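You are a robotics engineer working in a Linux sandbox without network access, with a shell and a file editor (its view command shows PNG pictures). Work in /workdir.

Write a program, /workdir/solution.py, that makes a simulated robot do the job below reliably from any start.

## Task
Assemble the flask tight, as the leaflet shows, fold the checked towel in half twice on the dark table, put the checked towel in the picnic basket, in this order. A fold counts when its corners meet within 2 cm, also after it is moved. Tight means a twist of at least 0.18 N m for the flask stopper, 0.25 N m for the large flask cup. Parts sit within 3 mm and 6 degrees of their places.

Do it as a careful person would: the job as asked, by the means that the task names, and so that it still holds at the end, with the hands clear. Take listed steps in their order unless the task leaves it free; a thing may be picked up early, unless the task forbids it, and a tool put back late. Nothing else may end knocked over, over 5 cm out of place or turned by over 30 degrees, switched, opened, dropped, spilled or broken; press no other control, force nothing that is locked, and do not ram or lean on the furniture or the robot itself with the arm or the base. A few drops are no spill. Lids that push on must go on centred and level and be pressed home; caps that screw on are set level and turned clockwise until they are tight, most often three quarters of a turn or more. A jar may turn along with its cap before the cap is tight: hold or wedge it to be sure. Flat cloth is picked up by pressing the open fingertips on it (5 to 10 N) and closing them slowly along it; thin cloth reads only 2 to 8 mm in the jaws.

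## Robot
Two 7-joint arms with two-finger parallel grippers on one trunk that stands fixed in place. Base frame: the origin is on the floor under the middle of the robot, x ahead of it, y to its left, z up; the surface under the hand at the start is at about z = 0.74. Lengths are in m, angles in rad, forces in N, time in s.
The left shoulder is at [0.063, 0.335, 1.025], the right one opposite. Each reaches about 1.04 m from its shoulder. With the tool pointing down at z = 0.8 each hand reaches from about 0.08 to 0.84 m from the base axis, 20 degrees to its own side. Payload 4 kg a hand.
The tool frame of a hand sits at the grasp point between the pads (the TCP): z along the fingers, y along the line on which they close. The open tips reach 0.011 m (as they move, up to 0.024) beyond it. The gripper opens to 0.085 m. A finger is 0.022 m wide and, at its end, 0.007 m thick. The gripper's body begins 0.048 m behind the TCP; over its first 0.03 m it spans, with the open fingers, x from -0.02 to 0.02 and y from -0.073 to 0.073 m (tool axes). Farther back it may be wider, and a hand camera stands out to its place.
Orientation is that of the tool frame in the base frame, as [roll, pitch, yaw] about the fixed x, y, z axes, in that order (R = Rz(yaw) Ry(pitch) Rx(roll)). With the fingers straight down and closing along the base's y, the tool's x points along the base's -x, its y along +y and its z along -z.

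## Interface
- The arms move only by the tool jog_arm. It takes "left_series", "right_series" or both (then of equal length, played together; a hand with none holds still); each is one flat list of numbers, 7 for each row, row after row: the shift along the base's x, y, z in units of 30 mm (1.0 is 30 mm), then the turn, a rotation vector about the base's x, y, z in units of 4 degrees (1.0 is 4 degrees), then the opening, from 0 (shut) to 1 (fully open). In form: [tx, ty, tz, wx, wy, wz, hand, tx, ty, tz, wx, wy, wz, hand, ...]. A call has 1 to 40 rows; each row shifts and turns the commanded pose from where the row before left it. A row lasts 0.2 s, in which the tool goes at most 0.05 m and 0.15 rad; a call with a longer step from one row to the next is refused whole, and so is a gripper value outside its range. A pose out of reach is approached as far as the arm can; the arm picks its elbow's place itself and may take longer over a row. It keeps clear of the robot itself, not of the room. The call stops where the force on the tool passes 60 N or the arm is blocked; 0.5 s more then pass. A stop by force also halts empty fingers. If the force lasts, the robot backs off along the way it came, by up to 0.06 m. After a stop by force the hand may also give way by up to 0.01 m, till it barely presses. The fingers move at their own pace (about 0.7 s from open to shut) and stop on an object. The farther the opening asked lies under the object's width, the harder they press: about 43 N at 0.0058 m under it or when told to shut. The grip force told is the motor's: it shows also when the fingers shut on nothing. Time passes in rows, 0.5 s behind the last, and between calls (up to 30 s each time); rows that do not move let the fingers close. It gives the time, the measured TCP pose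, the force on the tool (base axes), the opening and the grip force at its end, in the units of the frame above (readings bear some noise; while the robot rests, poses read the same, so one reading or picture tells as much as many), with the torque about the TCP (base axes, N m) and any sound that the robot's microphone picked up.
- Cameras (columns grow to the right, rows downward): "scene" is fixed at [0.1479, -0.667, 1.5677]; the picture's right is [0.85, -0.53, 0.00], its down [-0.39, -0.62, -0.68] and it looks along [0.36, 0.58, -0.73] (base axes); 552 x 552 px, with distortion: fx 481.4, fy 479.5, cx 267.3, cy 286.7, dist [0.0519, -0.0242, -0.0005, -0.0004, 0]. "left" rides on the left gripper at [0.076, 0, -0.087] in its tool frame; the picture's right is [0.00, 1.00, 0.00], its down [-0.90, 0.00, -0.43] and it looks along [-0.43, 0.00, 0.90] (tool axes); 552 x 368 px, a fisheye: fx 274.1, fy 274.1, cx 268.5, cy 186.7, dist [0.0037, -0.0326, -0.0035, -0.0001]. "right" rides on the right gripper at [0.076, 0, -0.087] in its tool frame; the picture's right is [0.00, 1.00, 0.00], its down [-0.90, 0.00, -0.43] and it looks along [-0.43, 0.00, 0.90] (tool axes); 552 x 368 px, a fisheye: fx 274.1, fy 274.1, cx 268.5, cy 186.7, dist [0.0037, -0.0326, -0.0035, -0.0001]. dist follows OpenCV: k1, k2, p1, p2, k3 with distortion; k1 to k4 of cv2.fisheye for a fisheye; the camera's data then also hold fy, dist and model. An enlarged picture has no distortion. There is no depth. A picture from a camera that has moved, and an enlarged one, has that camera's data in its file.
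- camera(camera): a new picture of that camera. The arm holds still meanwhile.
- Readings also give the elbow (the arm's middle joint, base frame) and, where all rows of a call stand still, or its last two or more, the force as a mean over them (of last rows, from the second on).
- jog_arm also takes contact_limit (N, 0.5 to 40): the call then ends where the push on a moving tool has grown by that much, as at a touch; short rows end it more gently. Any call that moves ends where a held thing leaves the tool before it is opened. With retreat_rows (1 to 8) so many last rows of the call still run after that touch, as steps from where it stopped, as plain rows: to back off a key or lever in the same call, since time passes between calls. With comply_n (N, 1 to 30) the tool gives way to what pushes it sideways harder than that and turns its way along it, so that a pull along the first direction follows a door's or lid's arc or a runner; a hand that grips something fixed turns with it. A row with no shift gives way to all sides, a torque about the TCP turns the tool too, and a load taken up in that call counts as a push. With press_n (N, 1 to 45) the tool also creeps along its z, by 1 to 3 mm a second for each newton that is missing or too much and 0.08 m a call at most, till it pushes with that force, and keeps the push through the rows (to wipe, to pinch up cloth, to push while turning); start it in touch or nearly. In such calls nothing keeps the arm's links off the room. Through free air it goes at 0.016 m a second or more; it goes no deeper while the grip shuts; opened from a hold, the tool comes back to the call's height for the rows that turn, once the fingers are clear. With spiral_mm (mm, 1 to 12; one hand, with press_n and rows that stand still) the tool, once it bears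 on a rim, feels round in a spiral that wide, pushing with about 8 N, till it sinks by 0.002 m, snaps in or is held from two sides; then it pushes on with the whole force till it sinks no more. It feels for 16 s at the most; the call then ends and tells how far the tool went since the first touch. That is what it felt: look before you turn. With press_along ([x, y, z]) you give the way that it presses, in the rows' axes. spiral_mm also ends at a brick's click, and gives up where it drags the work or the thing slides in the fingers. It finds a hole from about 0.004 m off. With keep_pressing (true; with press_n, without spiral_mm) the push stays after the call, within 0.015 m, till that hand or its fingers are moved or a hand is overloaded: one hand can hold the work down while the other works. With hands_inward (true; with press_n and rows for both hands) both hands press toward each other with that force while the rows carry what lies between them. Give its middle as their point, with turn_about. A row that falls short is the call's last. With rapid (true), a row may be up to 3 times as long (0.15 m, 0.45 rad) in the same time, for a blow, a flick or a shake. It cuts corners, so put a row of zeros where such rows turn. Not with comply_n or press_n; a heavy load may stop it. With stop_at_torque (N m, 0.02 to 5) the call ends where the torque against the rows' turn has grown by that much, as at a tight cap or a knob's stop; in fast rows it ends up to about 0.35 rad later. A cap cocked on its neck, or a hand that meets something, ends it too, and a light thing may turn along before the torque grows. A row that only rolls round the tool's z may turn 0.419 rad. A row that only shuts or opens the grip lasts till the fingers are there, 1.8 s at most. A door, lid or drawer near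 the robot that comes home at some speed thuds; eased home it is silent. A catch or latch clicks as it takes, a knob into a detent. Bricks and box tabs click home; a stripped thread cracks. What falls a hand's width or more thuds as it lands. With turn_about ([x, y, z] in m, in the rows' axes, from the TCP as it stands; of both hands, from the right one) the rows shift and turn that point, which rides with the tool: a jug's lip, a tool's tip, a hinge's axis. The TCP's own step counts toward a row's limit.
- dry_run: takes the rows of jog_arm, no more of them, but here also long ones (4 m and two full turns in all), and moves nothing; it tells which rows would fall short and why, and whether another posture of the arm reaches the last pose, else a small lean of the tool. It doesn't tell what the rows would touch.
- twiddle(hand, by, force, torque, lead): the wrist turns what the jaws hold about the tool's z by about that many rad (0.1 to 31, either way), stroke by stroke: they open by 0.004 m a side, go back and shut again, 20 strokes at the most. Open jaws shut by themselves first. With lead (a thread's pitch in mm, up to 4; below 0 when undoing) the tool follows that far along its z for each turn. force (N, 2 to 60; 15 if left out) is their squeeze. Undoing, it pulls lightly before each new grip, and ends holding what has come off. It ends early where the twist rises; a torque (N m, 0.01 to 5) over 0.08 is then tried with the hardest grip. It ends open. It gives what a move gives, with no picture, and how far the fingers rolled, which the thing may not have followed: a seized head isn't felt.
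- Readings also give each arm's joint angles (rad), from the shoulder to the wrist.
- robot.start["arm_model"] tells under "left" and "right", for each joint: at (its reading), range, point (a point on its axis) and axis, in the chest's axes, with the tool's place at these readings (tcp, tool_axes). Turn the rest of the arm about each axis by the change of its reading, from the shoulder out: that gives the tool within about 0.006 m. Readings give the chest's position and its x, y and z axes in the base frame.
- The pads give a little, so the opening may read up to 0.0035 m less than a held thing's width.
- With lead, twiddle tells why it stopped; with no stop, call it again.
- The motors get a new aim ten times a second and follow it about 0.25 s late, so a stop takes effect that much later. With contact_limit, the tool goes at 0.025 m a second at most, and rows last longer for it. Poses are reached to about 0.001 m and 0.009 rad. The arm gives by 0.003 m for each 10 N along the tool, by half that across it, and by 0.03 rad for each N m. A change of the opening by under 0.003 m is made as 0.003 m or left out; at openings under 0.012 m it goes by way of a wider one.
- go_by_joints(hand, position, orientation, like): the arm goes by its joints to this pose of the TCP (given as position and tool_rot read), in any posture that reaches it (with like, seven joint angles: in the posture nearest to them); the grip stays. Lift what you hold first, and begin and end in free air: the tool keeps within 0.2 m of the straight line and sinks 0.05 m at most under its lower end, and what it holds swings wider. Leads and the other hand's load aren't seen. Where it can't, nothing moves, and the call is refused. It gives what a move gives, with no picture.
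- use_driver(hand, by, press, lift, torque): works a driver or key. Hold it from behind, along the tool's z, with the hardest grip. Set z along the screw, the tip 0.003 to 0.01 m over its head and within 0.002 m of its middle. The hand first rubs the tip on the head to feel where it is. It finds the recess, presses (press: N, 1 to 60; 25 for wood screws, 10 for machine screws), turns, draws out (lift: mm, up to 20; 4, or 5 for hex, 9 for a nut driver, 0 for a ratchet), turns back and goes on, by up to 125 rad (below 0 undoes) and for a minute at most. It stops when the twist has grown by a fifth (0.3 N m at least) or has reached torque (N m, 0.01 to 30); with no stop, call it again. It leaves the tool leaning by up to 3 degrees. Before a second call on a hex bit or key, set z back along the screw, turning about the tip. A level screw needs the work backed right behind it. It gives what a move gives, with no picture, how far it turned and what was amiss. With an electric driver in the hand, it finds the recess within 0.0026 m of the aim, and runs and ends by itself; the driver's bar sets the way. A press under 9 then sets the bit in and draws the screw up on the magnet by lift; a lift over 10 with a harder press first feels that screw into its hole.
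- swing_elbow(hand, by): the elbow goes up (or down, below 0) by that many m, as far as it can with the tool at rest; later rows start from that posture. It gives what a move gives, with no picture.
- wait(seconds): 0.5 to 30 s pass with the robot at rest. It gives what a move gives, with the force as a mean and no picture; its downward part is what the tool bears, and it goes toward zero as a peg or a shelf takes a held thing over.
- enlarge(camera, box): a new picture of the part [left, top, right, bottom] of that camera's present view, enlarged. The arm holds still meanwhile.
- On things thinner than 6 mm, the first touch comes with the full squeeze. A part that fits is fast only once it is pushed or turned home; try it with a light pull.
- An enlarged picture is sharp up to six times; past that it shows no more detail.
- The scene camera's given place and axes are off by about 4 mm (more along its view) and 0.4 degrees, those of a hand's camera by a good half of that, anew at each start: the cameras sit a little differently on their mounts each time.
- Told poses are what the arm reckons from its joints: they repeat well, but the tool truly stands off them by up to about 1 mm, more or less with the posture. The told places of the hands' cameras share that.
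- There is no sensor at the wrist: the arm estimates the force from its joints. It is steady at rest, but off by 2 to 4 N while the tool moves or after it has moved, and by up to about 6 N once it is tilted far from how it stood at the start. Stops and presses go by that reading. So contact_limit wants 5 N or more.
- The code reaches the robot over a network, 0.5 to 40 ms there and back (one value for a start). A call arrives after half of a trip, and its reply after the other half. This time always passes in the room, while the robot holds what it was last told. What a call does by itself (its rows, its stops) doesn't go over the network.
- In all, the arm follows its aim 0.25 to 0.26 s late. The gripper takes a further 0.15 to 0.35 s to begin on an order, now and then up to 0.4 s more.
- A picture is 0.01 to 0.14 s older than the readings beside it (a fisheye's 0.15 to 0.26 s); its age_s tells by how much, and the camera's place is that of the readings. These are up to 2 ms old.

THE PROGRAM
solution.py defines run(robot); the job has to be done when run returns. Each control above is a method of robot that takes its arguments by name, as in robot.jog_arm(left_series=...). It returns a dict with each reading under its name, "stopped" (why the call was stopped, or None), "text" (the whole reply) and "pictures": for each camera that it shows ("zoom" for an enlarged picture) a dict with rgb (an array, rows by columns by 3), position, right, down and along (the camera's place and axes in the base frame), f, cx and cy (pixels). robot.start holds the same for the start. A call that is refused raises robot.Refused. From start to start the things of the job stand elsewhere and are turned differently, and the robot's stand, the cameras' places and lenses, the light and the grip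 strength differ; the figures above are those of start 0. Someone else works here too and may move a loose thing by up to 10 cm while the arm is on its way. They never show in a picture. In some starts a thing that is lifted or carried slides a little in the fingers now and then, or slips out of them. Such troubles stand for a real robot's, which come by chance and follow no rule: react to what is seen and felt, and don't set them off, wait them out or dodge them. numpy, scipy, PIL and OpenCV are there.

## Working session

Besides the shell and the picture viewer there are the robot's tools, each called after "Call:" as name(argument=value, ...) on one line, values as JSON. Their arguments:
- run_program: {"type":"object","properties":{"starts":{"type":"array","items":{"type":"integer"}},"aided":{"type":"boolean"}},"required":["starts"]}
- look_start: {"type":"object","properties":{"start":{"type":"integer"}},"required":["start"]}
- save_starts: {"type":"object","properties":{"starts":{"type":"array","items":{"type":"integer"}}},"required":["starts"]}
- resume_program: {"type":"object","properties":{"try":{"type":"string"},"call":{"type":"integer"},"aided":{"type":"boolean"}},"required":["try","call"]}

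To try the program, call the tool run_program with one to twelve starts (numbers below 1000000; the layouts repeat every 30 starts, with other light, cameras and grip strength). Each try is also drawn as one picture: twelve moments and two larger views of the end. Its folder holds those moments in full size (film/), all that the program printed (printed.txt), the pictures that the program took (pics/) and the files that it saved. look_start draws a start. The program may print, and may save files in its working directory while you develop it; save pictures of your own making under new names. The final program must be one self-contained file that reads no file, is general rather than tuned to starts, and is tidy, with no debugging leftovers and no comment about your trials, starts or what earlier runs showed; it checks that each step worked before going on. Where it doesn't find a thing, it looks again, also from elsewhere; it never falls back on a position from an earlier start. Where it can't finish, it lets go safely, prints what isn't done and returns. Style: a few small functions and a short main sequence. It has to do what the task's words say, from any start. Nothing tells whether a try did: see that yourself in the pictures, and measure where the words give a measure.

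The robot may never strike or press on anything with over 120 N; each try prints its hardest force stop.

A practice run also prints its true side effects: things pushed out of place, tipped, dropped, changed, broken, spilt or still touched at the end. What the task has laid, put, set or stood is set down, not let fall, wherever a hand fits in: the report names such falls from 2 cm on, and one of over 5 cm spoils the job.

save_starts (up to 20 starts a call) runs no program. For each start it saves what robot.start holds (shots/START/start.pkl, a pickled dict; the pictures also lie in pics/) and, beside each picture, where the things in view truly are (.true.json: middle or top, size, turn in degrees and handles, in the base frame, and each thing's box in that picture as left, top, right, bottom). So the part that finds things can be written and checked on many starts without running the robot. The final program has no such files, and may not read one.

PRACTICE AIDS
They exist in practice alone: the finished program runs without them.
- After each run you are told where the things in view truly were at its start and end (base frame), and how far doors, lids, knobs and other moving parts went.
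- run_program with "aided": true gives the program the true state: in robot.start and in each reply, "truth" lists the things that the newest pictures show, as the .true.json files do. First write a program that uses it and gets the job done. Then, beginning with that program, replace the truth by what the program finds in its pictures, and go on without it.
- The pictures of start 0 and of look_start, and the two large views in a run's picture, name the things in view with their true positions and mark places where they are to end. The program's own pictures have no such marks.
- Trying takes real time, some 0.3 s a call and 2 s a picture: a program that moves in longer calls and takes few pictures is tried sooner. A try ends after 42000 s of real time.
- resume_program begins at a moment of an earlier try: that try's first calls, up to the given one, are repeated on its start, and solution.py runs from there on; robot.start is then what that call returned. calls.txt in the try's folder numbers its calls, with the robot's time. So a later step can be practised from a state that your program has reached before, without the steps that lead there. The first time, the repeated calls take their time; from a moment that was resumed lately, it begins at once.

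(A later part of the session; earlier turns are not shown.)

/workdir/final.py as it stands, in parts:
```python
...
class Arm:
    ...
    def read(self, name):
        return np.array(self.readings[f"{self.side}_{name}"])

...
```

```bash
cd /workdir && cmp solution.py final.py && cmp solution.py /tmp/final_097.py && echo same && wc -l solution.py && python3 -c "import ast;ast.parse(open('solution.py').read());print('parses')" && grep -nE "open\(|pickle|np\.load|imwrite|\.save\(|truth" solution.py | head; ls; ls -dt */ | head; grep -n "PATIENCE" solution.py
```

```text
same
2234 solution.py
parses
1764:def lies_open(outline):
1911:            line, missing = lies_open(outline) and long_middle(outline), turned_over(outline)
__pycache__
dev
final.py
mk.sh
pics
runs
shots
solution.py
src
start0
runs/
dev/
__pycache__/
src/
pics/
shots/
start0/
1748:PATIENCE = 6000                             # seconds after which the towel is given up
1752:    if arms[0].clock > PATIENCE:
2003:    limit = 0.0195 + 0.003 * arm.clock / PATIENCE
```

```bash
cd /workdir/runs && ls -dt * | head -16; for d in $(ls -d *097* 2>/dev/null); do echo "== $d"; ls $d | head -20; done | head -60
```

```text
097_start258
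097_start248
097_start250
097_start265
097_start245
097_start222
097_start243
097_start267
097_start253
097_start256
097_start242
097_start261
096_start209
095_start220
095_start231
094_start209
== 097_start222
calls.txt
film
film.png
pics
printed.txt
solution.py
== 097_start242
calls.txt
film
film.png
pics
printed.txt
solution.py
== 097_start243
calls.txt
film
film.png
pics
printed.txt
solution.py
== 097_start245
calls.txt
film
film.png
pics
printed.txt
solution.py
== 097_start248
calls.txt
film
film.png
pics
printed.txt
solution.py
== 097_start250
calls.txt
film
film.png
pics
printed.txt
solution.py
== 097_start253
calls.txt
film
film.png
pics
printed.txt
solution.py
== 097_start256
calls.txt
film
film.png
pics
printed.txt
solution.py
== 097_start258
calls.txt
film
film.png
```

```bash
cd /workdir/runs && cmp 097_start261/solution.py ../solution.py && echo tested_version; cat 097_start261/printed.txt; echo; wc -l 097_start261/calls.txt; cut -c1-170 097_start261/calls.txt | tail -90; ls 097_start261/film; for d in 097_*; do echo "== $d"; tail -n 2 $d/printed.txt | cut -c1-200; done
```

```text
tested_version
the right arm was stopped on its way; trying again
Not done: assemble the flask, fold the towel, put it in the basket (the tea flask lies where no hand can take it).

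71 097_start261/calls.txt
1 0.0 s camera
2 0.1 s camera
3 1.0 s jog_arm
4 7.2 s go_by_joints
5 16.6 s go_by_joints
6 19.6 s jog_arm
7 19.6 s camera
8 19.6 s camera
9 21.9 s jog_arm
10 22.0 s camera
11 22.0 s camera
12 24.4 s jog_arm
13 24.4 s camera
14 24.4 s camera
15 26.6 s jog_arm
16 26.6 s camera
17 26.6 s camera
18 28.6 s jog_arm
19 28.6 s camera
20 28.6 s camera
21 31.0 s jog_arm
22 31.0 s camera
23 31.0 s camera
24 33.1 s jog_arm
25 33.2 s camera
26 33.2 s camera
27 35.6 s jog_arm
28 35.6 s camera
29 35.6 s camera
30 37.6 s jog_arm
31 37.6 s camera
32 37.6 s camera
33 40.0 s jog_arm
34 40.0 s camera
35 40.0 s camera
36 42.4 s jog_arm
37 42.4 s camera
38 42.4 s camera
39 44.6 s jog_arm
40 44.6 s camera
41 44.6 s camera
42 61.3 s jog_arm
43 63.6 s go_by_joints
44 68.7 s jog_arm
45 68.7 s enlarge
46 72.7 s jog_arm
47 74.8 s jog_arm
48 75.7 s jog_arm
49 76.5 s jog_arm
50 77.2 s jog_arm
51 77.9 s jog_arm
52 78.6 s jog_arm
53 80.3 s jog_arm
54 81.7 s jog_arm
55 83.2 s jog_arm
56 84.0 s jog_arm
57 87.5 s jog_arm
58 89.3 s go_by_joints
59 92.4 s jog_arm
60 92.4 s camera
61 94.6 s jog_arm
62 94.6 s camera
63 96.8 s jog_arm
64 96.8 s camera
65 99.8 s jog_arm
66 99.8 s enlarge
67 100.7 s enlarge
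68 101.5 s jog_arm
69 102.6 s jog_arm
70 103.8 s jog_arm
71 104.9 s jog_arm
00_0s.png
01_7s.png
02_22s.png
03_29s.png
04_36s.png
05_42s.png
06_69s.png
07_75s.png
08_80s.png
09_88s.png
10_100s.png
11_105s.png
== 097_start222
the fingers missed the cork sleeve; trying again
the towel does not lie well folded in the basket; beginning the towel anew
== 097_start242
== 097_start243
the left arm was stopped on its way; trying again
the towel does not lie well folded in the basket; beginning the towel anew
== 097_start245
the hands were stopped on their way to the towel; trying again
the towel does not lie well folded in the basket; beginning the towel anew
== 097_start248
the hands were stopped on their way to the towel; trying again
Not done: fold the towel, put it in the basket (the towel kept coming out askew).
== 097_start250
the towel would not lie flat; beginning the towel anew
Not done: fold the towel, put it in the basket (the towel kept coming out askew).
== 097_start253
the left arm was stopped on its way; trying again
the towel did not follow both hands; trying again
== 097_start256
the left arm was stopped on its way; trying again
the fingers missed the small flask cup; trying again
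== 097_start258
the corners of the second fold don't meet; beginning the towel anew
Not done: fold the towel, put it in the basket (the towel kept coming out askew).
== 097_start261
the right arm was stopped on its way; trying again
Not done: assemble the flask, fold the towel, put it in the basket (the tea flask lies where no hand can take it).
== 097_start265
the towel does not lie well folded in the basket; beginning the towel anew
the towel does not lie well folded in the basket; beginning the towel anew
== 097_start267
the towel does not lie well folded in the basket; beginning the towel anew
```

View /workdir/runs/097_start261/film.png

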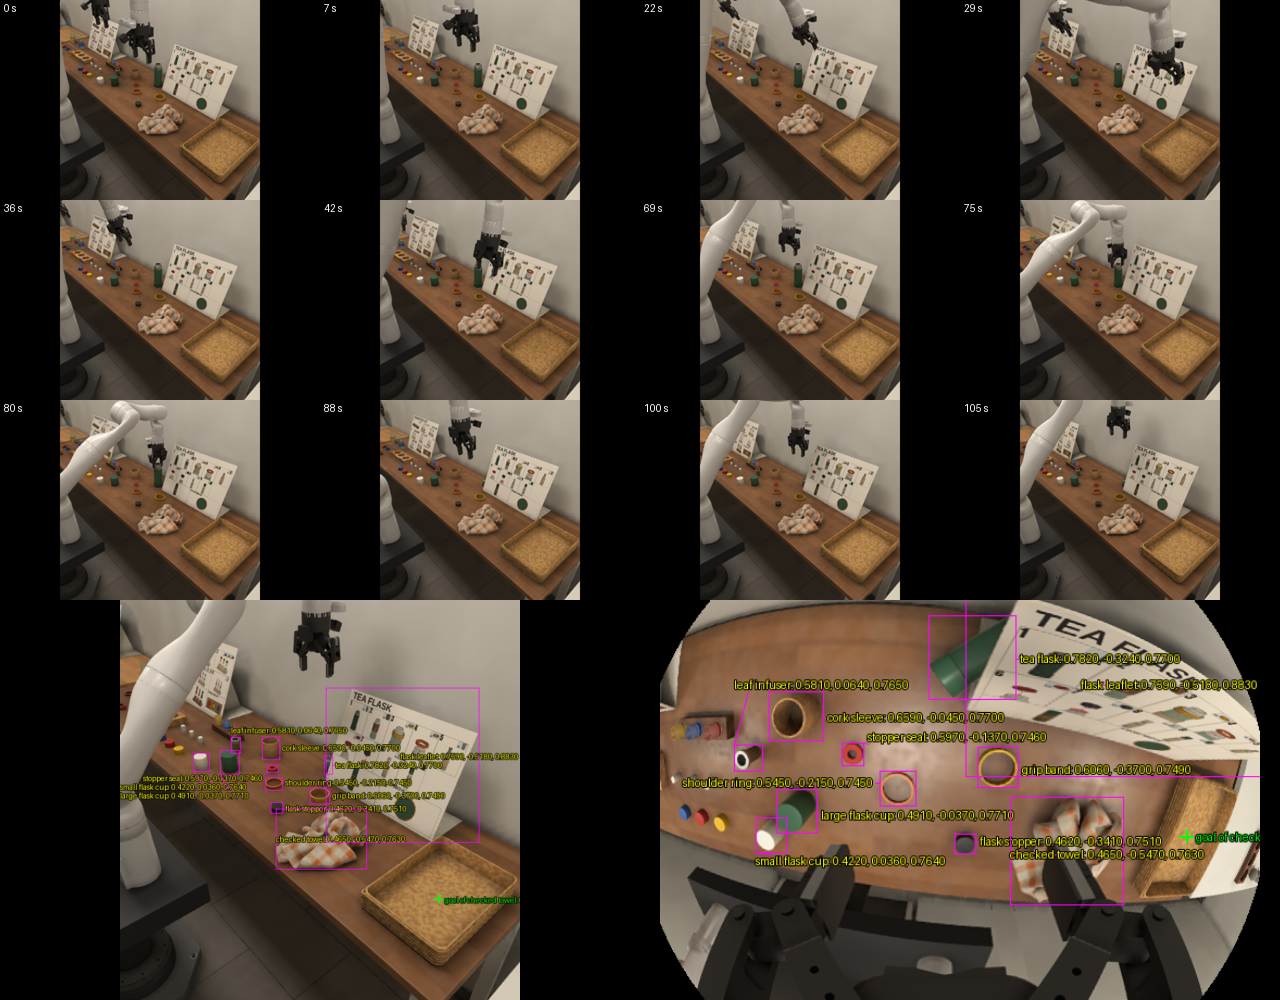

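```bash
cd /workdir && python3 -c "
from PIL import Image
ims=[Image.open(f'runs/097_start261/film/{n}.png').convert('RGB') for n in ('07_75s','08_80s','09_88s')]
print(ims[0].size)
W=Image.new('RGB',(3*520,620))
for i,m in enumerate(ims): W.paste(m.crop((170,50,378,298)).resize((520,620),Image.LANCZOS),(520*i,0))
W.save('/tmp/f261.png')"; grep -n "^def \|^class \|    def " solution.py | sed -n 1,200p; cat mk.sh; ls src dev | head -80
```

```text
(640, 400)
20:class Failure(Exception):
24:class Mishap(Failure):
30:def at(xy, height):
35:def heading(angle):
39:def bearing(vector):
43:def wrap(angle):
47:def length(vector):
51:def unit(vector):
55:def slant(ray):
60:def tool_axes(attitude):
67:def tip_reach(width):
74:class Arm:
77:    def __init__(self, robot, side, readings):
88:    def read(self, name):
92:    def position(self):
96:    def axes(self):
100:    def opening(self):
104:    def clock(self):
107:    def call(self, control, **arguments):
115:    def resync(self):
123:    def posture(self, position, attitude, margin=0.0):
138:    def reaches(self, position, attitude, margin=0.015):
143:    def swing(self, position, attitude):
158:    def rows(self, poses, widths=None):
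168:    def line(self, position=None, attitude=None, step=0.04, count=None, start=None):
177:    def go(self, position=None, attitude=None, step=0.04, pause=0, **options):
181:    def grip(self, width):
185:    def settle(self, position, attitude):
196:    def corrected(self, view):
202:    def picture(self):
205:    def close_up(self, centre, radius):
214:def play(paths, **options):
237:def project(camera, points):
251:def sample(camera, points, image=None):
258:def rim_contrast(camera, centre, radii):
264:def fit_rims(camera, guess, rims, span=0.006):
266:    def contrast(shift, pitch):
279:def in_view(camera, points):
286:def tones(rgb, wood):
292:def wood_colour(camera):
300:def blend(views, points, feature=lambda image: image):
311:def edginess(image):
318:def annulus(inner, outer, pitch):
326:def disc(radius):
330:class Grid:
333:    def __init__(self, low, high, pitch):
338:    def level(self, height):
341:    def places(self, cells):
345:    def lookup(self, values, xy):
350:def hull(mask):
358:def blobs(mask):
365:def largest(mask):
371:def morph(mask, operation, radius):
375:def peaks(grid, score, least, count):
423:def rims_of(part):
427:def stray(image, part):
432:def likeness(part, image, pitch):
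434:    def mean(values, inner, outer):
447:def candidates(part, views, on_table):
464:def hue_share(image, shape):
471:def extent(part):
476:def fallen_candidates(part, views, on_table):
484:def grip_height(shape, tilt):
489:def silhouette(lens, grid, shape, grip, tilt, toward):
501:def fit_silhouette(camera, wood, part, xy):
527:def thing_axis(thing):
532:def basket_inset(offsets, angle):
537:def front_edge(views, about, ys):
544:class Table:
547:    def __init__(self, views):
570:    def distances(self, mask):
573:    def set_clutter(self, mask):
576:    def set_basket(self, basket):
582:    def in_basket(self, xy, inset=0.0):
585:    def wipe(self, xy, radius):
593:    def holds(self, xy):
598:    def apart(self, xy, but=()):
603:    def room(self, centres, radii, but=(), slack=0):
616:    def spots(self, name, near, apart):
626:def hand_balls(position, attitude, width, load=None):
640:def hand_room(table, poses, width, load=None, but=(), slack=0):
644:def draw_in(arm, position, attitude):
653:def elbow_astray(arm):
657:def unwind(arm):
664:def travel(arm, table, position, attitude, pause=0):
666:    def clear_height(place, held):
667:        def merit(height):
686:def best_attitude(arm, table, poses_of, width, pitches=(0,), but=(), yaws=np.arange(-3.6, 3.6, 0.15)):
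700:def rest_pose(arm):
704:def rest(arm, table):
712:def rest_both(arms, table):
717:def get_ready(arms):
724:def learn_wood(arm, views):
733:def survey(arms):
744:def find_basket(views):
746:    def best_place(angle):
764:def lens_over(point, attitude, distance=0.187):
769:def measure(arm, thing):
783:def examine(arm, thing):
791:def look_around(arm, table, thing, wide):
802:    def free(xy):
814:def locate(arm, table, name):
832:def grasp_point(thing, attitude):
839:def open_width(part):
843:def grasp_attitude(arm, table, thing, pitch=0, **choice):
845:    def poses_of(attitude):
852:def holds(arm):
856:def pick(arm, table, thing, attitude):
871:def let_go(arm):
878:def lower(arm, table, xy, attitude):
885:def put_down(arm, table, spots):
897:def turning_place(arm, table, name, pitches, heights):
915:def pad_point(height, pitch, width):
921:def tip_up(arm, shape, xy, tilt, pitches):
936:def lying_grasp(arm, table, thing):
948:def stand_up(arm, table, thing):
967:def pick_up_fallen(arms, table, thing):
980:def find(arm, other, table, name):
995:def move(arms, table, name, spots):
1010:def recover(arms, table):
1023:def persist(arms, table, step, *arguments):
1036:def workable(arms, table, xy, margin=0.0):
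1043:def work_spots(arms, table):
1048:def share_roles(arms, table):
1050:    def merit(pair):
1057:def calibrate(arm, table, point, sight, glances=()):
1073:def calibrate_on_flask(arms, table):
1074:    def sight():
1084:def set_up(arms, table, apart):
1091:def in_hand(arm):
1102:def slip(part, before, after):
1110:def take(arms, table, part):
1123:def lower_onto(arm, xy, depth):
1136:def retrieve(arm, xy, depth):
1151:def seat(arm, table, flask):
1166:def hold_flask(holder, table, xy):
1168:    def approach(turn):
1186:def release_flask(holder, way):
1194:def tighten(arm, part):
1207:def topped_with(part):
1215:def mount(arms, table, part):
1240:def assemble(arms):
1273:def look_down(arms, zone):
1290:def look_closely(arm, table, xy):
1300:def glance_poses(arm, table, point, about):
1302:    def places(attitude):
1313:def calibrate_on_texture(arm, table, point, glances=()):
1314:    def sight():
1324:def local_mean(values, cells, blur):
1329:def cream_cells(rgb, wood):
1336:def checked_cells(cream, seen):
1345:def towel_cells(light, red, blue, cream, on_table, mix, reach):
1361:class Outline:
1364:    def __init__(self, views, table, zone):
1392:    def edge(self, start, direction):
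1398:    def chord(self, through, direction):
1402:    def inside(self, xy, inset):
1409:    def middle_line(self, guesses, across):
1417:    def along_checks(self, places, angle):
1422:    def corner_likeness(self, vertex):
1431:    def hem_likeness(self, first, second):
1441:    def inward(self, first, second):
1446:    def corner(self, end, side):
1456:def see_towel(arms, table, zone):
1461:def corner_cells(rgb):
1473:class Corner:
1476:    def __init__(self, arm, table, outline, end, side):
1485:    def patch(self, view, height):
1489:    def outermost(self, view):
1497:    def top(self, arm, table):
1509:def shows_flap(arm, table, centre, sides):
1520:def corner_gap(arm, table, outline, end, side):
1538:def tips_of(arm):
1542:def stance(arm, table, tips, yaw, pitch=0, roll=0):
1554:def follow(routes, step=0.03, pause=0, **options):
1566:def lift(arms, height, **options):
1570:def limb(elbow, position, axes):
1576:def arms_gap(poses):
1586:def make_way(arms, table):
1595:def holding(arms, least=0.0012):
1599:def squeeze(arm):
1606:def gather(poses, bite):
1627:def approach(poses):
1641:def pinch(poses, bite=BITE):
1653:def release(arms, width=0.022):
1662:class Carrier:
1665:    def __init__(self, arms, table):
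1671:    def middle(self):
1675:    def distance(self):
1679:    def axis(self):
1682:    def keep_pitches(self):
1685:    def go(self, stations, **options):
1691:    def carry(self, stations, **options):
1695:    def stretch(self, zone):
1706:    def lean(self, axis, swings):
1711:    def lay(self, y, hang, end, height=0.004, lean=0.0, axis=ABREAST):
1714:        def stations(*places):
1724:    def lay_sideways(self, zone, turn):
1726:        def stations(*places):
1735:def trail(arm, other, table, zone):
#!/bin/sh
cat src/*.py dev/dbg.py "$@" > solution.py && python3 -m py_compile solution.py
dev:
astride.py
att.py
big.py
brief.py
cam.py
cand.py
choose.py
cloth.py
common.py
dbg.py
dscan.py
flow.py
k.py
last.sh
lay2.py
layers.py
layouts.py
lib0.py
lv.py
met.py
mock.py
mont.py
names.py
old_c_055.py
old_cloth.py
old_d_055.py
old_e_054.py
old_e_058.py
old_e_069.py
old_e_074.py
old_e_080.py
old_e_083.py
old_e_towel.py
old_e_unpinch.py
old_f_054.py
old_f_058.py
old_f_069.py
old_f_074.py
old_f_080.py
old_f_083.py
old_f_centre2.py
old_f_clamp.py
old_f_flip.py
old_f_flip2.py
old_f_foldback.py
old_f_ridge.py
old_f_tablead.py
old_g_074.py
old_g_080.py
post1.py
pre1.py
r36.py
r37.py
re_outline.py
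rect.py
seq.py
sheet.py
shots.py
sights.py
signed.py
solution_078.py
strip.py
sub.py
sv.py
t1.py
t10.py
t11.py
t2.py
t3.py
t4.py
t5.py
t6.py
t7.py
t8.py
t9.py
tab.py
tables.py
var.py
x1.py
```

View /tmp/f261.png

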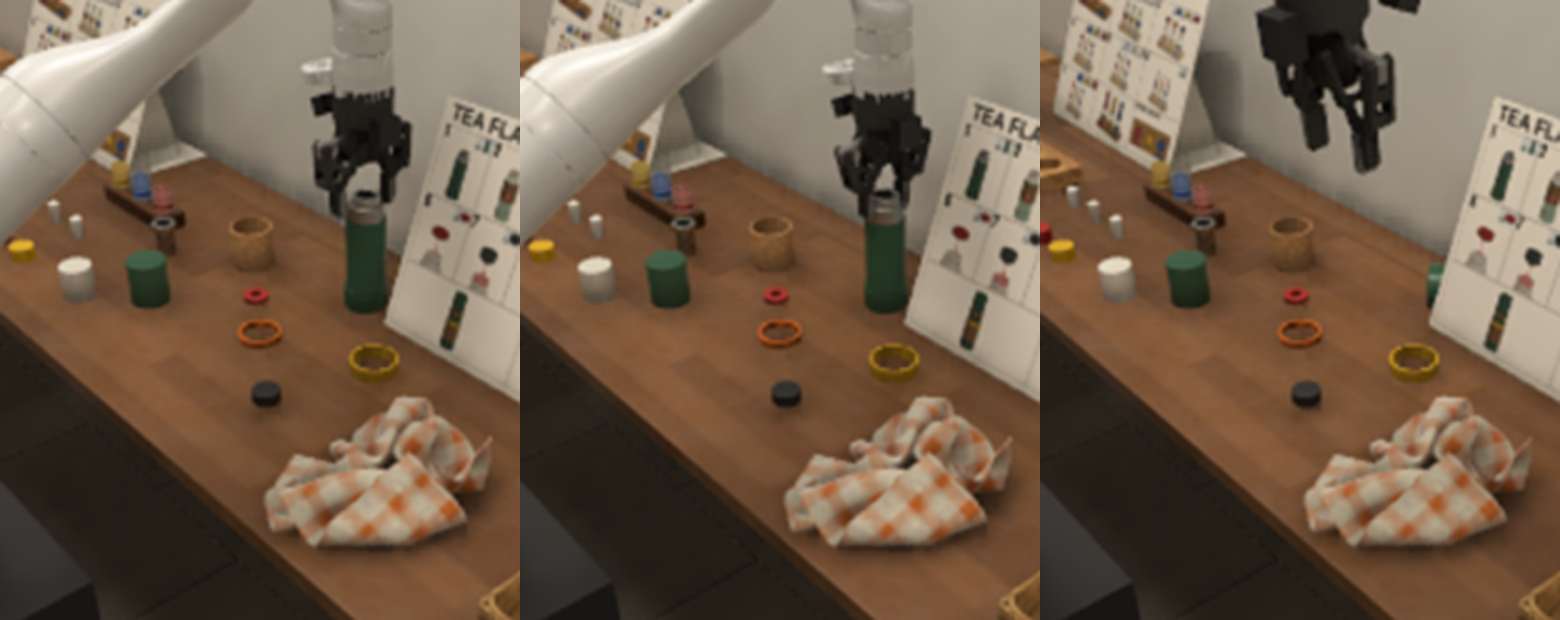

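```bash
cd /workdir && sed -n '107,235p;644,700p;832,896p;995,1035p' final.py; cat > solution.py <<'E'
def run(robot):
    print(robot.start["stopped"])
    print(robot.start["text"])
E
```

```text
    def call(self, control, **arguments):
        try:
            reply = getattr(self.robot, control)(**arguments)
        except self.robot.Refused as refusal:
            raise Mishap(f"{control} was refused: {refusal}") from refusal
        self.readings.update(reply)
        return reply

    def resync(self):
        """Take the measured pose as the commanded one, with the yaw wound as the last joint is."""
        yaw, pitch, roll = Rotation.from_matrix(self.axes @ FLIP).as_euler("ZYX")
        wrist = self.position - 0.31 * self.axes[:, 2]
        wound = bearing(wrist - self.read("elbow")) + self.winding * self.read("joint angles")[6]
        self.aim = self.position
        self.attitude = np.array([wound + wrap(yaw - wound), -pitch, roll])

    def posture(self, position, attitude, margin=0.0):
        """The joint angles for a pose with the elbow straight up, or None if it is too near or too far."""
        axes = tool_axes(attitude)
        span = position - 0.31 * axes[:, 2] - self.shoulder
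        reach = length(span)
        if not 0.245 + margin < reach < 0.735 - margin:
            return None
        lean = np.arccos(span[2] / reach) - np.arccos((reach ** 2 + UPPER ** 2 - FORE ** 2) / (2 * UPPER * reach))
        bend = np.arccos((reach ** 2 - UPPER ** 2 - FORE ** 2) / (2 * UPPER * FORE))
        forearm = Rotation.from_euler("ZY", [bearing(span), lean + bend])
        roll, flex, spin = (forearm.inv() * Rotation.from_matrix(axes @ np.diag([-1, -1, 1]))).as_euler("ZYZ")
        if abs(roll) > np.pi / 2:
            roll, flex, spin = wrap(roll + np.pi), -flex, wrap(spin + np.pi)
        return np.array([bearing(span) * self.winding, lean, 0, bend, -roll * self.winding, flex, -spin * self.winding])

    def reaches(self, position, attitude, margin=0.015):
        """Whether the arm gets to this pose with some play left in its joints."""
        joints = self.posture(position, attitude, margin)
        return joints is not None and abs(joints[5]) < 1.95 and abs(attitude[0] - joints[0] * self.winding) < 2.7

    def swing(self, position, attitude):
        """Go by the joints to a pose in free air, or just above it, ending with the elbow up; True if that worked."""
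        orientation = Rotation.from_matrix(tool_axes(attitude)).as_euler("xyz").tolist()
        for goal in filter(lambda goal: self.reaches(goal, attitude, 0), position + np.outer((0, 0.02, 0.04), UP)):
            try:
                reply = self.call("go_by_joints", hand=self.side, position=goal.tolist(), orientation=orientation,
                                  like=self.posture(goal, attitude).tolist())
            except Mishap:
                continue
            self.aim, self.attitude = goal, np.array(attitude)
            if reply["stopped"]:
                self.resync()
            return not reply["stopped"]
        return False

    def rows(self, poses, widths=None):
        """Rows of jog_arm that lead through these (position, attitude) poses."""
        rows, here, axes = [], self.aim, tool_axes(self.attitude)
        for (position, attitude), width in zip(poses, widths or [self.width] * len(poses)):
            turned = tool_axes(attitude)
            turn = Rotation.from_matrix(turned @ axes.T).as_rotvec(degrees=True)
            rows += [*(position - here) / 0.03, *turn / 4, width / JAWS]
            here, axes = position, turned
        return [float(value) for value in rows]

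    def line(self, position=None, attitude=None, step=0.04, count=None, start=None):
        """Evenly spaced poses from the present (or the given) pose to another."""
        here, held = start or (self.aim, self.attitude)
        position = here if position is None else np.asarray(position, float)
        attitude = held if attitude is None else np.asarray(attitude, float)
        count = count or int(max(length(position - here) / step, np.abs(attitude - held).sum() / 0.14)) + 1
        return [(here + (position - here) * k / count, held + (attitude - held) * k / count)
                for k in range(1, count + 1)]

    def go(self, position=None, attitude=None, step=0.04, pause=0, **options):
        poses = self.line(position, attitude, step)
        return play({self: poses + poses[-1:] * pause}, **options)

    def grip(self, width):
        self.width = float(np.clip(width, 0, JAWS))
        return self.go()

    def settle(self, position, attitude):
        """Go to a pose and trim away what the joints' friction leaves over."""
        self.go(position, attitude, pause=1)
        for _ in range(4):
            miss = position - self.position
            lean = Rotation.from_matrix(tool_axes(attitude) @ self.axes.T).as_rotvec()
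            if length(miss[:2]) < 0.0004 and length(lean[:2]) < 0.005:
                break
            row = [*0.7 * miss / 0.03, *0.5 * np.degrees(lean) / 4, self.width / JAWS]
            self.call("jog_arm", **{f"{self.side}_series": [float(value) for value in row]})

    def corrected(self, view):
        """A picture with its camera placed as calibrated, and in line with the arm's own reading but for noise."""
        self.lens_offset += 0.3 * (view["position"] - self.position - self.axes @ LENS - self.lens_offset)
        offset = self.lens_offset - self.lens_offset.clip(-0.0003, 0.0003)
        return dict(view, position=view["position"] - offset - self.axes @ self.lens_error, wood=self.wood)

    def picture(self):
        return self.corrected(self.call("camera", camera=self.side)["pictures"][self.side])

    def close_up(self, centre, radius):
        """An enlarged picture of the level disc around this point."""
        camera = dict(self.lens, position=self.position + self.axes @ LENS,
                      **{name: self.axes @ axis for name, axis in self.lens_axes.items()})
        outline = project(camera, centre + radius * SPOKES)
        box = np.clip([outline.min(0), outline.max(0)], 0, camera["rgb"].shape[1::-1]).ravel()
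        return self.corrected(self.call("enlarge", camera=self.side, box=[int(v) for v in box])["pictures"]["zoom"])


def play(paths, **options):
    """Move one arm or both through their poses; True if all of them were reached."""
    count = max(map(len, paths.values()))
    paths = {arm: poses + poses[-1:] * (count - len(poses)) for arm, poses in paths.items()}
    for first in range(0, count, 40):
        part = {arm: poses[first:first + 40] for arm, poses in paths.items()}
        series = {f"{arm.side}_series": arm.rows(poses) for arm, poses in part.items()}
        reply = next(iter(paths)).call("jog_arm", **series, **options)
        arrived = not reply["stopped"] and "out of reach" not in reply["text"]
        for arm, poses in part.items():
            arm.aim, arm.attitude = poses[-1]
            if not arrived or "press_n" in options:
                arm.resync()
        if not arrived:
            return False
    return True


# ---------------------------------------------------------------- pictures

SPOKES = np.array([[*heading(angle), 0] for angle in np.linspace(0, 2 * np.pi, 72, endpoint=False)])

def draw_in(arm, position, attitude):
    """The place nearest to this one, at its height, that the arm reaches in this attitude."""
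    outward = np.append(heading(bearing(position - 0.31 * tool_axes(attitude)[:, 2] - arm.shoulder)), 0)
    for shift in sorted(np.arange(-0.3, 0.15, 0.01), key=abs):
        if arm.reaches(position + shift * outward, attitude, 0.008):
            return position + shift * outward
    return position


def elbow_astray(arm):
    return abs(arm.read("joint angles")[2]) > 0.3


def unwind(arm):
    """If an empty arm has strayed from its usual posture, bring it back to that high over the table."""
    if elbow_astray(arm) and not arm.load and arm.width > 0:
        attitude = np.array([bearing(arm.aim - arm.shoulder), 0.2, 0])
        arm.swing(draw_in(arm, at(arm.aim, max(arm.aim[2] - TABLE, 0.32)), attitude), attitude)


def travel(arm, table, position, attitude, pause=0):
    """Go up, across and down to a pose, clear of everything on the way; a load is kept as low as that allows."""
    def clear_height(place, held):
        def merit(height):
            pose = draw_in(arm, at(place, height), held), held
            return min(hand_room(table, [pose], arm.width, arm.load, slack=0.025 if arm.load else 0.1), 0.02)

        return max(np.arange(floor, max(floor + 0.01, 0.5), 0.02), key=lambda height: merit(height) - 0.001 * height)

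    ends = arm.aim[2] - TABLE, position[2] - TABLE
    floor = max(min(ends), 0.025 + arm.load.hang) if arm.load else max(ends)
    across = [(arm.aim, arm.attitude)] + arm.line([*position[:2], arm.aim[2]], attitude, 0.035)
    heights = ndimage.maximum_filter1d([clear_height(*pose) for pose in across], 3 if arm.load else 999)
    route = [(draw_in(arm, at(place, height), held), held) for (place, held), height in zip(across, heights)]
    poses = []
    for pose in route + [(position, attitude)]:
        poses += arm.line(*pose, step=0.036 if arm.load else 0.045, start=poses[-1] if poses else None)
    if not play({arm: poses + poses[-1:] * pause}):
        unwind(arm)
        raise Mishap(f"the {arm.side} arm was stopped on its way")


def best_attitude(arm, table, poses_of, width, pitches=(0,), but=(), yaws=np.arange(-3.6, 3.6, 0.15)):
    """(room, attitude) in which the arm reaches all positions of poses_of(attitude) with the most room."""
    choices = []
    for pitch in pitches:
        for yaw in yaws:
            attitude = np.array([yaw, pitch, 0])
            poses = [(position, attitude) for position in poses_of(attitude)]
            if all(arm.reaches(*pose) for pose in poses):
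                room = hand_room(table, poses, width, but=but)
                twist = abs(yaw - bearing(poses[0][0] - arm.shoulder))
                choices.append((min(room, 0.025) - 0.002 * twist - 0.03 * abs(pitch), room, attitude))
    return max(choices, key=lambda choice: choice[0])[1:] if choices else (-1, None)


def rest_pose(arm):
def grasp_point(thing, attitude):
    """Where the TCP stands to hold a thing by its top."""
    part = thing.part
    tips = at(thing.xy, max(part.height - part.hold, 0.002 + 0.011 * np.sin(attitude[1])))
    return tips - tip_reach(2 * part.waist) * tool_axes(attitude)[:, 2]


def open_width(part):
    return min(2 * part.waist + 0.022, JAWS)


def grasp_attitude(arm, table, thing, pitch=0, **choice):
    """The best attitude with this pitch in which the arm can take or leave a thing, or None."""
    def poses_of(attitude):
        return [grasp_point(thing, attitude) + lift * UP for lift in (0, 0.05)]

    room, attitude = best_attitude(arm, table, poses_of, open_width(thing.part), [pitch], [thing.part.name], **choice)
    return attitude if room > 0.003 else None


def holds(arm):
    return abs(arm.opening - 2 * arm.load.part.waist) < 0.004


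def pick(arm, table, thing, attitude):
    """Take hold of a thing that was just located."""
    name, grasp = thing.part.name, grasp_point(thing, attitude)
    arm.width = open_width(thing.part)
    travel(arm, table, grasp + (thing.part.hold + 0.012) * UP, attitude)
    if not arm.go(grasp + 0.001 * UP, contact_limit=9):
        raise Mishap(f"the fingers met something beside the {name}")
    arm.settle(grasp, attitude)
    arm.grip(0)
    arm.load = Load(thing.part, grasp[2] - TABLE)
    del table.things[name]
    if not holds(arm):
        raise Mishap(f"the fingers missed the {name}")


def let_go(arm):
    """Open the fingers and draw them up off the load."""
    part, arm.load = arm.load.part, None
    arm.grip(min(2 * part.waist + 0.016, JAWS))
    arm.go(arm.aim + (part.hold + 0.01) * UP)


def lower(arm, table, xy, attitude):
    """Carry the load to this place and lower it till it touches the table."""
    stand = grasp_point(Thing(xy, arm.load.part), attitude)
    travel(arm, table, stand + 0.025 * UP, attitude)
    arm.go(stand - 0.003 * UP, contact_limit=6)


def put_down(arm, table, spots):
    """Stand the load on the first of these places that the arm can get to."""
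    part = arm.load.part
    for xy in spots:
        attitude = grasp_attitude(arm, table, Thing(xy, part), arm.attitude[1])
        if attitude is not None:
            lower(arm, table, xy, attitude)
            table.things[part.name] = Thing(xy, part)
            return let_go(arm)
    raise Failure(f"there is no room for the {part.name}")


def move(arms, table, name, spots):
    """Carry a thing to the first of these places that one of the arms can bring it to."""
    arms = sorted(arms, key=lambda arm: length(table.things[name].xy - arm.shoulder[:2]))
    thing = find(*arms, table, name)
    grasps = [(arm, grasp_attitude(arm, table, thing, pitch)) for pitch in LEANS for arm in arms]
    for xy in spots:
        for arm, attitude in grasps:
            if attitude is not None and grasp_attitude(arm, table, Thing(xy, thing.part), attitude[1]) is not None:
                if arm is not arms[0] and length(find(*arms[::-1], table, name).xy - thing.xy) > 0.008:
                    raise Mishap(f"the {name} was shifted")
                pick(arm, table, table.things[name], attitude)
                return put_down(arm, table, [xy])
    raise Failure(f"neither hand can move the {name}")


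def recover(arms, table):
    """After a mishap: stand a held part on the table, or note where one was lost."""
    for arm in arms:
        if arm.load:
            part = arm.load.part
            if holds(arm):
                put_down(arm, table, table.spots(part.name, arm.aim[:2], 0.11))
            else:
                table.things[part.name] = Thing(arm.position[:2], part)
                let_go(arm)
            table.things[part.name] = Thing(table.things[part.name].xy, table.parts[part.name], None)


def persist(arms, table, step, *arguments):
    """Do a step, starting it anew after each mishap."""
    for _ in range(8):
        try:
            recover(arms, table)
            return step(arms, table, *arguments)
        except Mishap as mishap:
            print(f"{mishap}; trying again")
    raise Failure(f"{step.__name__} kept going wrong")


# ---------------------------------------------------------------- assembling the flask
```

Call:
resume_program(try="097_start261", call=55)

```text
start 261: the program ran to its end; ended at 83 s after 0 calls; force stops 0; side effects: none; picture: runs/098_start261/film.png
truly, at the start (base frame, m): tea flask middle [0.706, -0.241, 0.821], turned 68.0 degrees; cork sleeve middle [0.659, -0.045, 0.77], turned 108.0 degrees; grip band middle [0.606, -0.37, 0.749], turned 127.0 degrees; shoulder ring middle [0.545, -0.215, 0.745], turned -152.0 degrees; leaf infuser middle [0.581, 0.064, 0.765], turned -137.0 degrees; stopper seal middle [0.597, -0.137, 0.746], turned -46.0 degrees; small flask cup middle [0.422, 0.036, 0.764], turned -177.0 degrees; flask stopper middle [0.462, -0.341, 0.751], turned 5.0 degrees; large flask cup middle [0.491, -0.037, 0.771], turned 13.0 degrees; checked towel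 middle [0.465, -0.547, 0.763], its own corners [[0.482, -0.486, 0.741], [0.564, -0.601, 0.792], [0.47, -0.572, 0.803], [0.427, -0.438, 0.741]], 25% lying open; dark table top [0.58, 0.01, 0.74], turned -90.0 degrees; picnic basket top [0.528, -0.856, 0.745], turned -90.0 degrees; flask leaflet middle [0.759, -0.511, 0.883], turned -90.0 degrees; red airlock middle [0.63, 0.143, 0.778], turned -90.0 degrees
truly, at the end (base frame, m): tea flask middle [0.782, -0.324, 0.77], turned 43.0 degrees; cork sleeve middle [0.659, -0.045, 0.77], turned 108.0 degrees; grip band middle [0.606, -0.37, 0.749], turned 127.0 degrees; shoulder ring middle [0.545, -0.215, 0.745], turned -152.0 degrees; leaf infuser middle [0.581, 0.064, 0.765], turned -137.0 degrees; stopper seal middle [0.597, -0.137, 0.746], turned -46.0 degrees; small flask cup middle [0.422, 0.036, 0.764], turned -177.0 degrees; flask stopper middle [0.462, -0.341, 0.751], turned 5.0 degrees; large flask cup middle [0.491, -0.037, 0.771], turned 13.0 degrees; checked towel middle [0.465, -0.547, 0.763], its own corners [[0.482, -0.486, 0.741], [0.564, -0.601, 0.792], [0.47, -0.572, 0.803], [0.427, -0.438, 0.741]], 25% lying open; dark table top [0.58, 0.01, 0.74], turned -90.0 degrees; picnic basket top [0.528, -0.856, 0.745], turned -90.0 degrees; flask leaflet middle [0.759, -0.518, 0.883], turned -90.0 degrees; bottle stand middle [0.52, 0.54, 0.755], turned -90.0 degrees; blue vented lid middle [0.415, 0.34, 0.75], turned -90.0 degrees; airlock bell middle [0.51, 0.34, 0.755], turned -90.0 degrees
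None
clock: 83.2
left_position: [0.4198, 0.4786, 1.12]
left_tool_rot: [3.142, -0.098, -0.002]
left_ft_force: [0.3, -1.5, 0.8]
left_mean force: [0.22, -1.58, 0.72]
left_ft_torque: [0.02, 0.02, -0.08]
left_opening: 0.0851
left_finger_force: 0.0
left_joint angles: [-0.368, 0.112, 0.068, 1.506, -0.049, 1.435, 0.44]
left_elbow: [0.1019, 0.3519, 1.443]
right_position: [0.6961, -0.2406, 1.0108]
right_tool_rot: [-3.138, 0.004, 1.423]
right_ft_force: [-0.3, -1.4, 0.3]
right_mean force: [-0.23, -1.34, 0.37]
right_ft_torque: [0.23, 0.04, 0.06]
right_opening: 0.0627
right_finger_force: 0.1
right_joint angles: [0.007, 0.955, -0.574, 0.536, 0.468, 1.723, 1.131]
right_elbow: [0.4009, -0.334, 1.271]
right joints allow a turn about the tool's z of: [4.363, -1.92]
chest position: [0.0001, -0.0, 1.0249]
chest axes: [[1.0, 0.0, 0.0], [0.0, 1.0, 0.0], [0.0, 0.0, 1.0]]
```

```bash
cd /workdir && cp final.py solution.py && cmp solution.py /tmp/final_097.py && echo restored
```

```text
restored
```

```bash
cd /workdir && cat > solution.py <<'E'
def run(robot):
    print(robot.start["stopped"])
    print("\n".join(l for l in robot.start["text"].splitlines() if not l.startswith("left")))
    robot.enlarge(camera="scene", box=[200, 110, 340, 270])
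E
sed -n '385,422p;767,831p;980,994p;1036,1090p' final.py
```

```text
# hole, rim: radii of the top face; tone: that face's colour, as tones() gives it; clear: the least contrast of its rims;
# seat: height of the part's foot in the finished flask; thread: how far it screws down to that.
Part = namedtuple("Part", "name radius waist hold hole rim height tone clear seat thread")
FLASK = Part("tea flask", 0.0303, 0.0234, 0.028, 0.0148, 0.0176, 0.162, (0.55, -0.32, 0.29), 0.27, 0.000, 0)
SLEEVE = Part("cork sleeve", 0.0303, 0.0303, 0.008, 0.0273, 0.0303, 0.060, (0.25, -0.04, -0.05), 0.25, 0.030, 0)
BAND = Part("grip band", 0.0303, 0.0303, 0.010, 0.0273, 0.0303, 0.018, (0.42, -0.08, -0.65), 0.3, 0.090, 0)
RING = Part("shoulder ring", 0.0282, 0.0282, 0.008, 0.0239, 0.0282, 0.010, (0.15, 0.20, -0.12), 0.3, 0.130, 0)
INFUSER = Part("leaf infuser", 0.0173, 0.0173, 0.005, 0.0109, 0.0173, 0.050, (0.70, -0.31, 0.31), 0.45, 0.120, 0)
SEAL = Part("stopper seal", 0.0174, 0.0174, 0.007, 0.0079, 0.0174, 0.012, (-0.30, 0.65, 0.23), 0.4, 0.167, 0)
STOPPER = Part("flask stopper", 0.0174, 0.0174, 0.011, 0, 0.0172, 0.023, (-0.15, -0.28, 0.29), 0.4, 0.170, 0.006)
SMALL_CUP = Part("small flask cup", 0.0222, 0.0222, 0.020, 0, 0.0219, 0.048, (0.95, -0.32, 0.28), 0.7, 0.150, 0)
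LARGE_CUP = Part("large flask cup", 0.0270, 0.0270, 0.020, 0, 0.0267, 0.062, (0.20, -0.65, 0.14), 0.15, 0.140, 0.0045)
PARTS = (SLEEVE, BAND, RING, INFUSER, SEAL, STOPPER, SMALL_CUP, LARGE_CUP)
TWISTS = {STOPPER.name: 0.3, LARGE_CUP.name: 0.4}       # N m; well over what counts as tight
LEAD = 0.003                                # pitch of both threads
TONE_WEIGHTS = np.array([0.4, 1.5, 1.0], np.float32)

# A part that has fallen over. hue: the redness and blueness of its side; light: the range of its lightness;
# profile: (radius, height) from the foot up; grip: the (radius, height) where it is taken;
# tilts: the angles from upright at which it may have come to rest.
Shape = namedtuple("Shape", "hue light profile grip tilts")
LYING, UPSIDE_DOWN = np.pi / 2, np.pi
SHAPES = {
    FLASK.name: Shape((-0.6, 0.06), (-3, 3), ((0.0295, 0), (0.0295, 0.03), (0.026, 0.03), (0.026, 0.13)),
                      (0.0267, 0.085), (LYING,)),
    SLEEVE.name: Shape((-0.02, -0.15), (-0.8, 3), ((0.0303, 0), (0.0303, 0.06)), (0.0303, 0.03), (LYING,)),
    BAND.name: Shape((-0.06, -0.7), (-0.8, 3), ((0.0303, 0), (0.0303, 0.018)), (0.0303, 0.009), (LYING,)),
    RING.name: Shape((0.22, -0.18), (-0.8, 3), ((0.0282, 0), (0.0282, 0.01)), (0.0282, 0.005), (LYING,)),
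    INFUSER.name: Shape((-0.27, 0.23), (-3, 3), ((0.014, 0), (0.014, 0.042), (0.0173, 0.042), (0.0173, 0.05)),
                        (0.0173, 0.044), (LYING - 0.1, UPSIDE_DOWN)),
    SEAL.name: Shape((0.6, 0.2), (-3, 0.3), ((0.0095, 0), (0.0095, 0.005), (0.0174, 0.005), (0.0174, 0.012)),
                     (0.0174, 0.007), (LYING, UPSIDE_DOWN)),
    STOPPER.name: Shape((-0.25, 0.24), (-3, -0.1), ((0.007, 0), (0.007, 0.007), (0.0174, 0.007), (0.0174, 0.023)),
                        (0.0174, 0.015), (0.6, LYING, UPSIDE_DOWN)),
    SMALL_CUP.name: Shape((-0.27, 0.22), (-0.3, 3), ((0.0222, 0), (0.0222, 0.048)), (0.0222, 0.024), (LYING, UPSIDE_DOWN)),
    LARGE_CUP.name: Shape((-0.6, 0.06), (-3, 3), ((0.027, 0), (0.027, 0.062)), (0.027, 0.031), (LYING, UPSIDE_DOWN))}




def measure(arm, thing):
    """The thing, placed exactly by its top face as seen from above; None if it doesn't stand upright about there."""
    part, top = thing.part, at(thing.xy, thing.part.height)
    picture = arm.close_up(top, part.rim + 0.016)
    centre, contrast = fit_rims(picture, top, rims_of(part), 0.009)
    face = sample(picture, (centre + max((part.hole + part.rim) / 2, part.rim - 0.003) * SPOKES)[None])
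    unlike = np.percentile(stray(tones(face, arm.wood), part), 80)
    plain = np.arange(max(part.hole + 0.0014, 0.004), part.rim - 0.0014, 0.0002)
    rings = rim_contrast(picture, centre, plain).max() if len(plain) > 10 else 0
    if contrast < part.clear * len(rims_of(part)) or unlike > 0.65 or rings > 0.36 and thing.tilt != 0:
        return None
    return Thing(centre[:2], part)


def examine(arm, thing):
    """How a thing that was dropped stands or lies, as seen from above; None if it isn't about there."""
    picture = arm.close_up(at(thing.xy, thing.part.radius), extent(thing.part) + 0.03)
    merit, xy, tilt, toward = fit_silhouette(picture, arm.wood, thing.part, thing.xy)
    fallen = Thing(xy, thing.part, tilt, toward) if merit > 0.27 else None
    return measure(arm, fallen if fallen and tilt == UPSIDE_DOWN else thing) or fallen


def look_around(arm, table, thing, wide):
    """Likely places of a thing, from new pictures near where it was or over a wide stretch of the table.
    One that was dropped is not sought where something else stood before."""
    views, name = [], thing.part.name
    for x in (table.front + 0.14, table.back - 0.14) if wide else thing.xy[:1]:
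        for sideways in (-0.3, -0.1, 0.1, 0.3) if wide else (-0.09, 0, 0.09):
            target = at((x, thing.xy[1] + sideways), 0)
            attitude = np.array([bearing(target - arm.shoulder) / 2, 0.2, 0])
            travel(arm, table, draw_in(arm, lens_over(target, attitude, 0.44), attitude), attitude, pause=3)
            views.append(arm.picture())

    def free(xy):
        was_bare = table.grid.lookup(table.to_clutter, xy) > 0.004
        return (table.holds(xy) & (table.apart(xy, [name]) > 0.03) & (was_bare | (thing.tilt == 0))
                & (length(xy - thing.xy) < (0.6 if wide else 0.2)))

    upright = candidates(thing.part, views, free)
    if thing.tilt == 0:
        return upright
    fallen = fallen_candidates(thing.part, views, free)
    return fallen[:1] + upright[:1] + fallen[1:] + upright[1:]


def locate(arm, table, name):
    """Look straight down on a thing and note how it stands; search for it if it isn't there."""
    last = table.things[name]
    for search in (None, "near", "wide", "wide"):
        for xy in look_around(arm, table, last, search == "wide") if search else [last.xy] * (last.tilt == 0):
            table.things[name] = guess = last._replace(xy=xy)
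            top = at(xy, last.part.height)
            room, attitude = best_attitude(arm, table, lambda pose: [lens_over(top, pose)], arm.width, LEANS)
            if room > 0:
                travel(arm, table, lens_over(top, attitude), attitude, pause=3)
                thing = measure(arm, guess) if last.tilt == 0 else examine(arm, guess)
                if thing:
                    table.things[name] = thing
                    return thing
        table.things[name] = last = last._replace(tilt=None) if search == "wide" else last
    raise Failure(f"the {name} is nowhere to be seen")


def find(arm, other, table, name):
    """Locate a thing with this arm, and get it upright if it has fallen over."""
    for _ in range(7):
        rest(other, table)
        if elbow_astray(arm) and not arm.load:
            rest(arm, table)
        thing = locate(arm, table, name)
        if thing.tilt == 0:
            return thing
        if arm.load:
            raise Mishap(f"the {name} has fallen over")
        pick_up_fallen((arm, other), table, thing)
    raise Failure(f"the {name} would not stand")


def workable(arms, table, xy, margin=0.0):
    """Whether the first arm can build on a flask here while the second holds it from the side."""
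    builder, holder = (length(xy - arm.shoulder[:2]) for arm in arms)
    return np.min([builder - 0.355, 0.605 - builder, holder - 0.725, 0.975 - holder,
                   table.grid.lookup(table.to_tall, xy) - 0.145, xy[..., 0] - table.front - 0.04], 0) > margin


def work_spots(arms, table):
    spots = table.spots(FLASK.name, table.things[FLASK.name].xy, 0.12)
    return spots[workable(arms, table, spots, 0.007)]


def share_roles(arms, table):
    """(builder, holder): the arm that can take more of the parts builds."""
    def merit(pair):
        within = sum(grasp_attitude(pair[0], table, table.things[part.name]) is not None for part in PARTS)
        return len(work_spots(pair, table)) > 0, within

    return max((arms, arms[::-1]), key=merit)


def calibrate(arm, table, point, sight, glances=()):
    """Find a camera's sideways error by looking down on a point from three sides, and its error in height
    by glancing at the point from these poses; sight() tells where the point seems to be."""
    attitudes = [np.array([bearing(point - arm.shoulder) + turn, 0, 0]) for turn in (-1.4, 0, 1.4)]
    equations, sightings = [], []
    for position, attitude in [(lens_over(point, attitude), attitude) for attitude in attitudes] + list(glances):
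        travel(arm, table, position, attitude, pause=3)
        axes = tool_axes(attitude)
        sightings.extend(sight())
        equations.extend(np.hstack([np.eye(2), axes[:2] - np.outer(slant(position + axes @ LENS - point), axes[2])]))
    solution = np.linalg.lstsq(equations, sightings, rcond=1e-6)[0]
    if length(equations @ solution - sightings) > 0.0015 + 0.001 * len(glances):
        raise Mishap("the camera's sightings disagree")
    arm.lens_error += solution[2:]


def calibrate_on_flask(arms, table):
    def sight():
        seen = measure(arms[0], flask)
        if not seen:
            raise Mishap("the flask went out of sight")
        return seen.xy

    flask = find(*arms, table, FLASK.name)
    calibrate(arms[0], table, at(flask.xy, FLASK.height), sight)


def set_up(arms, table, apart):
    """Stand the flask where both arms can work on it, unless it is there and so far from the loose parts."""
    xy = table.things[FLASK.name].xy
    if table.things[FLASK.name].tilt != 0 or not workable(arms, table, xy) or table.apart(xy, [FLASK.name]) < apart:
        move(arms, table, FLASK.name, work_spots(arms, table))
```

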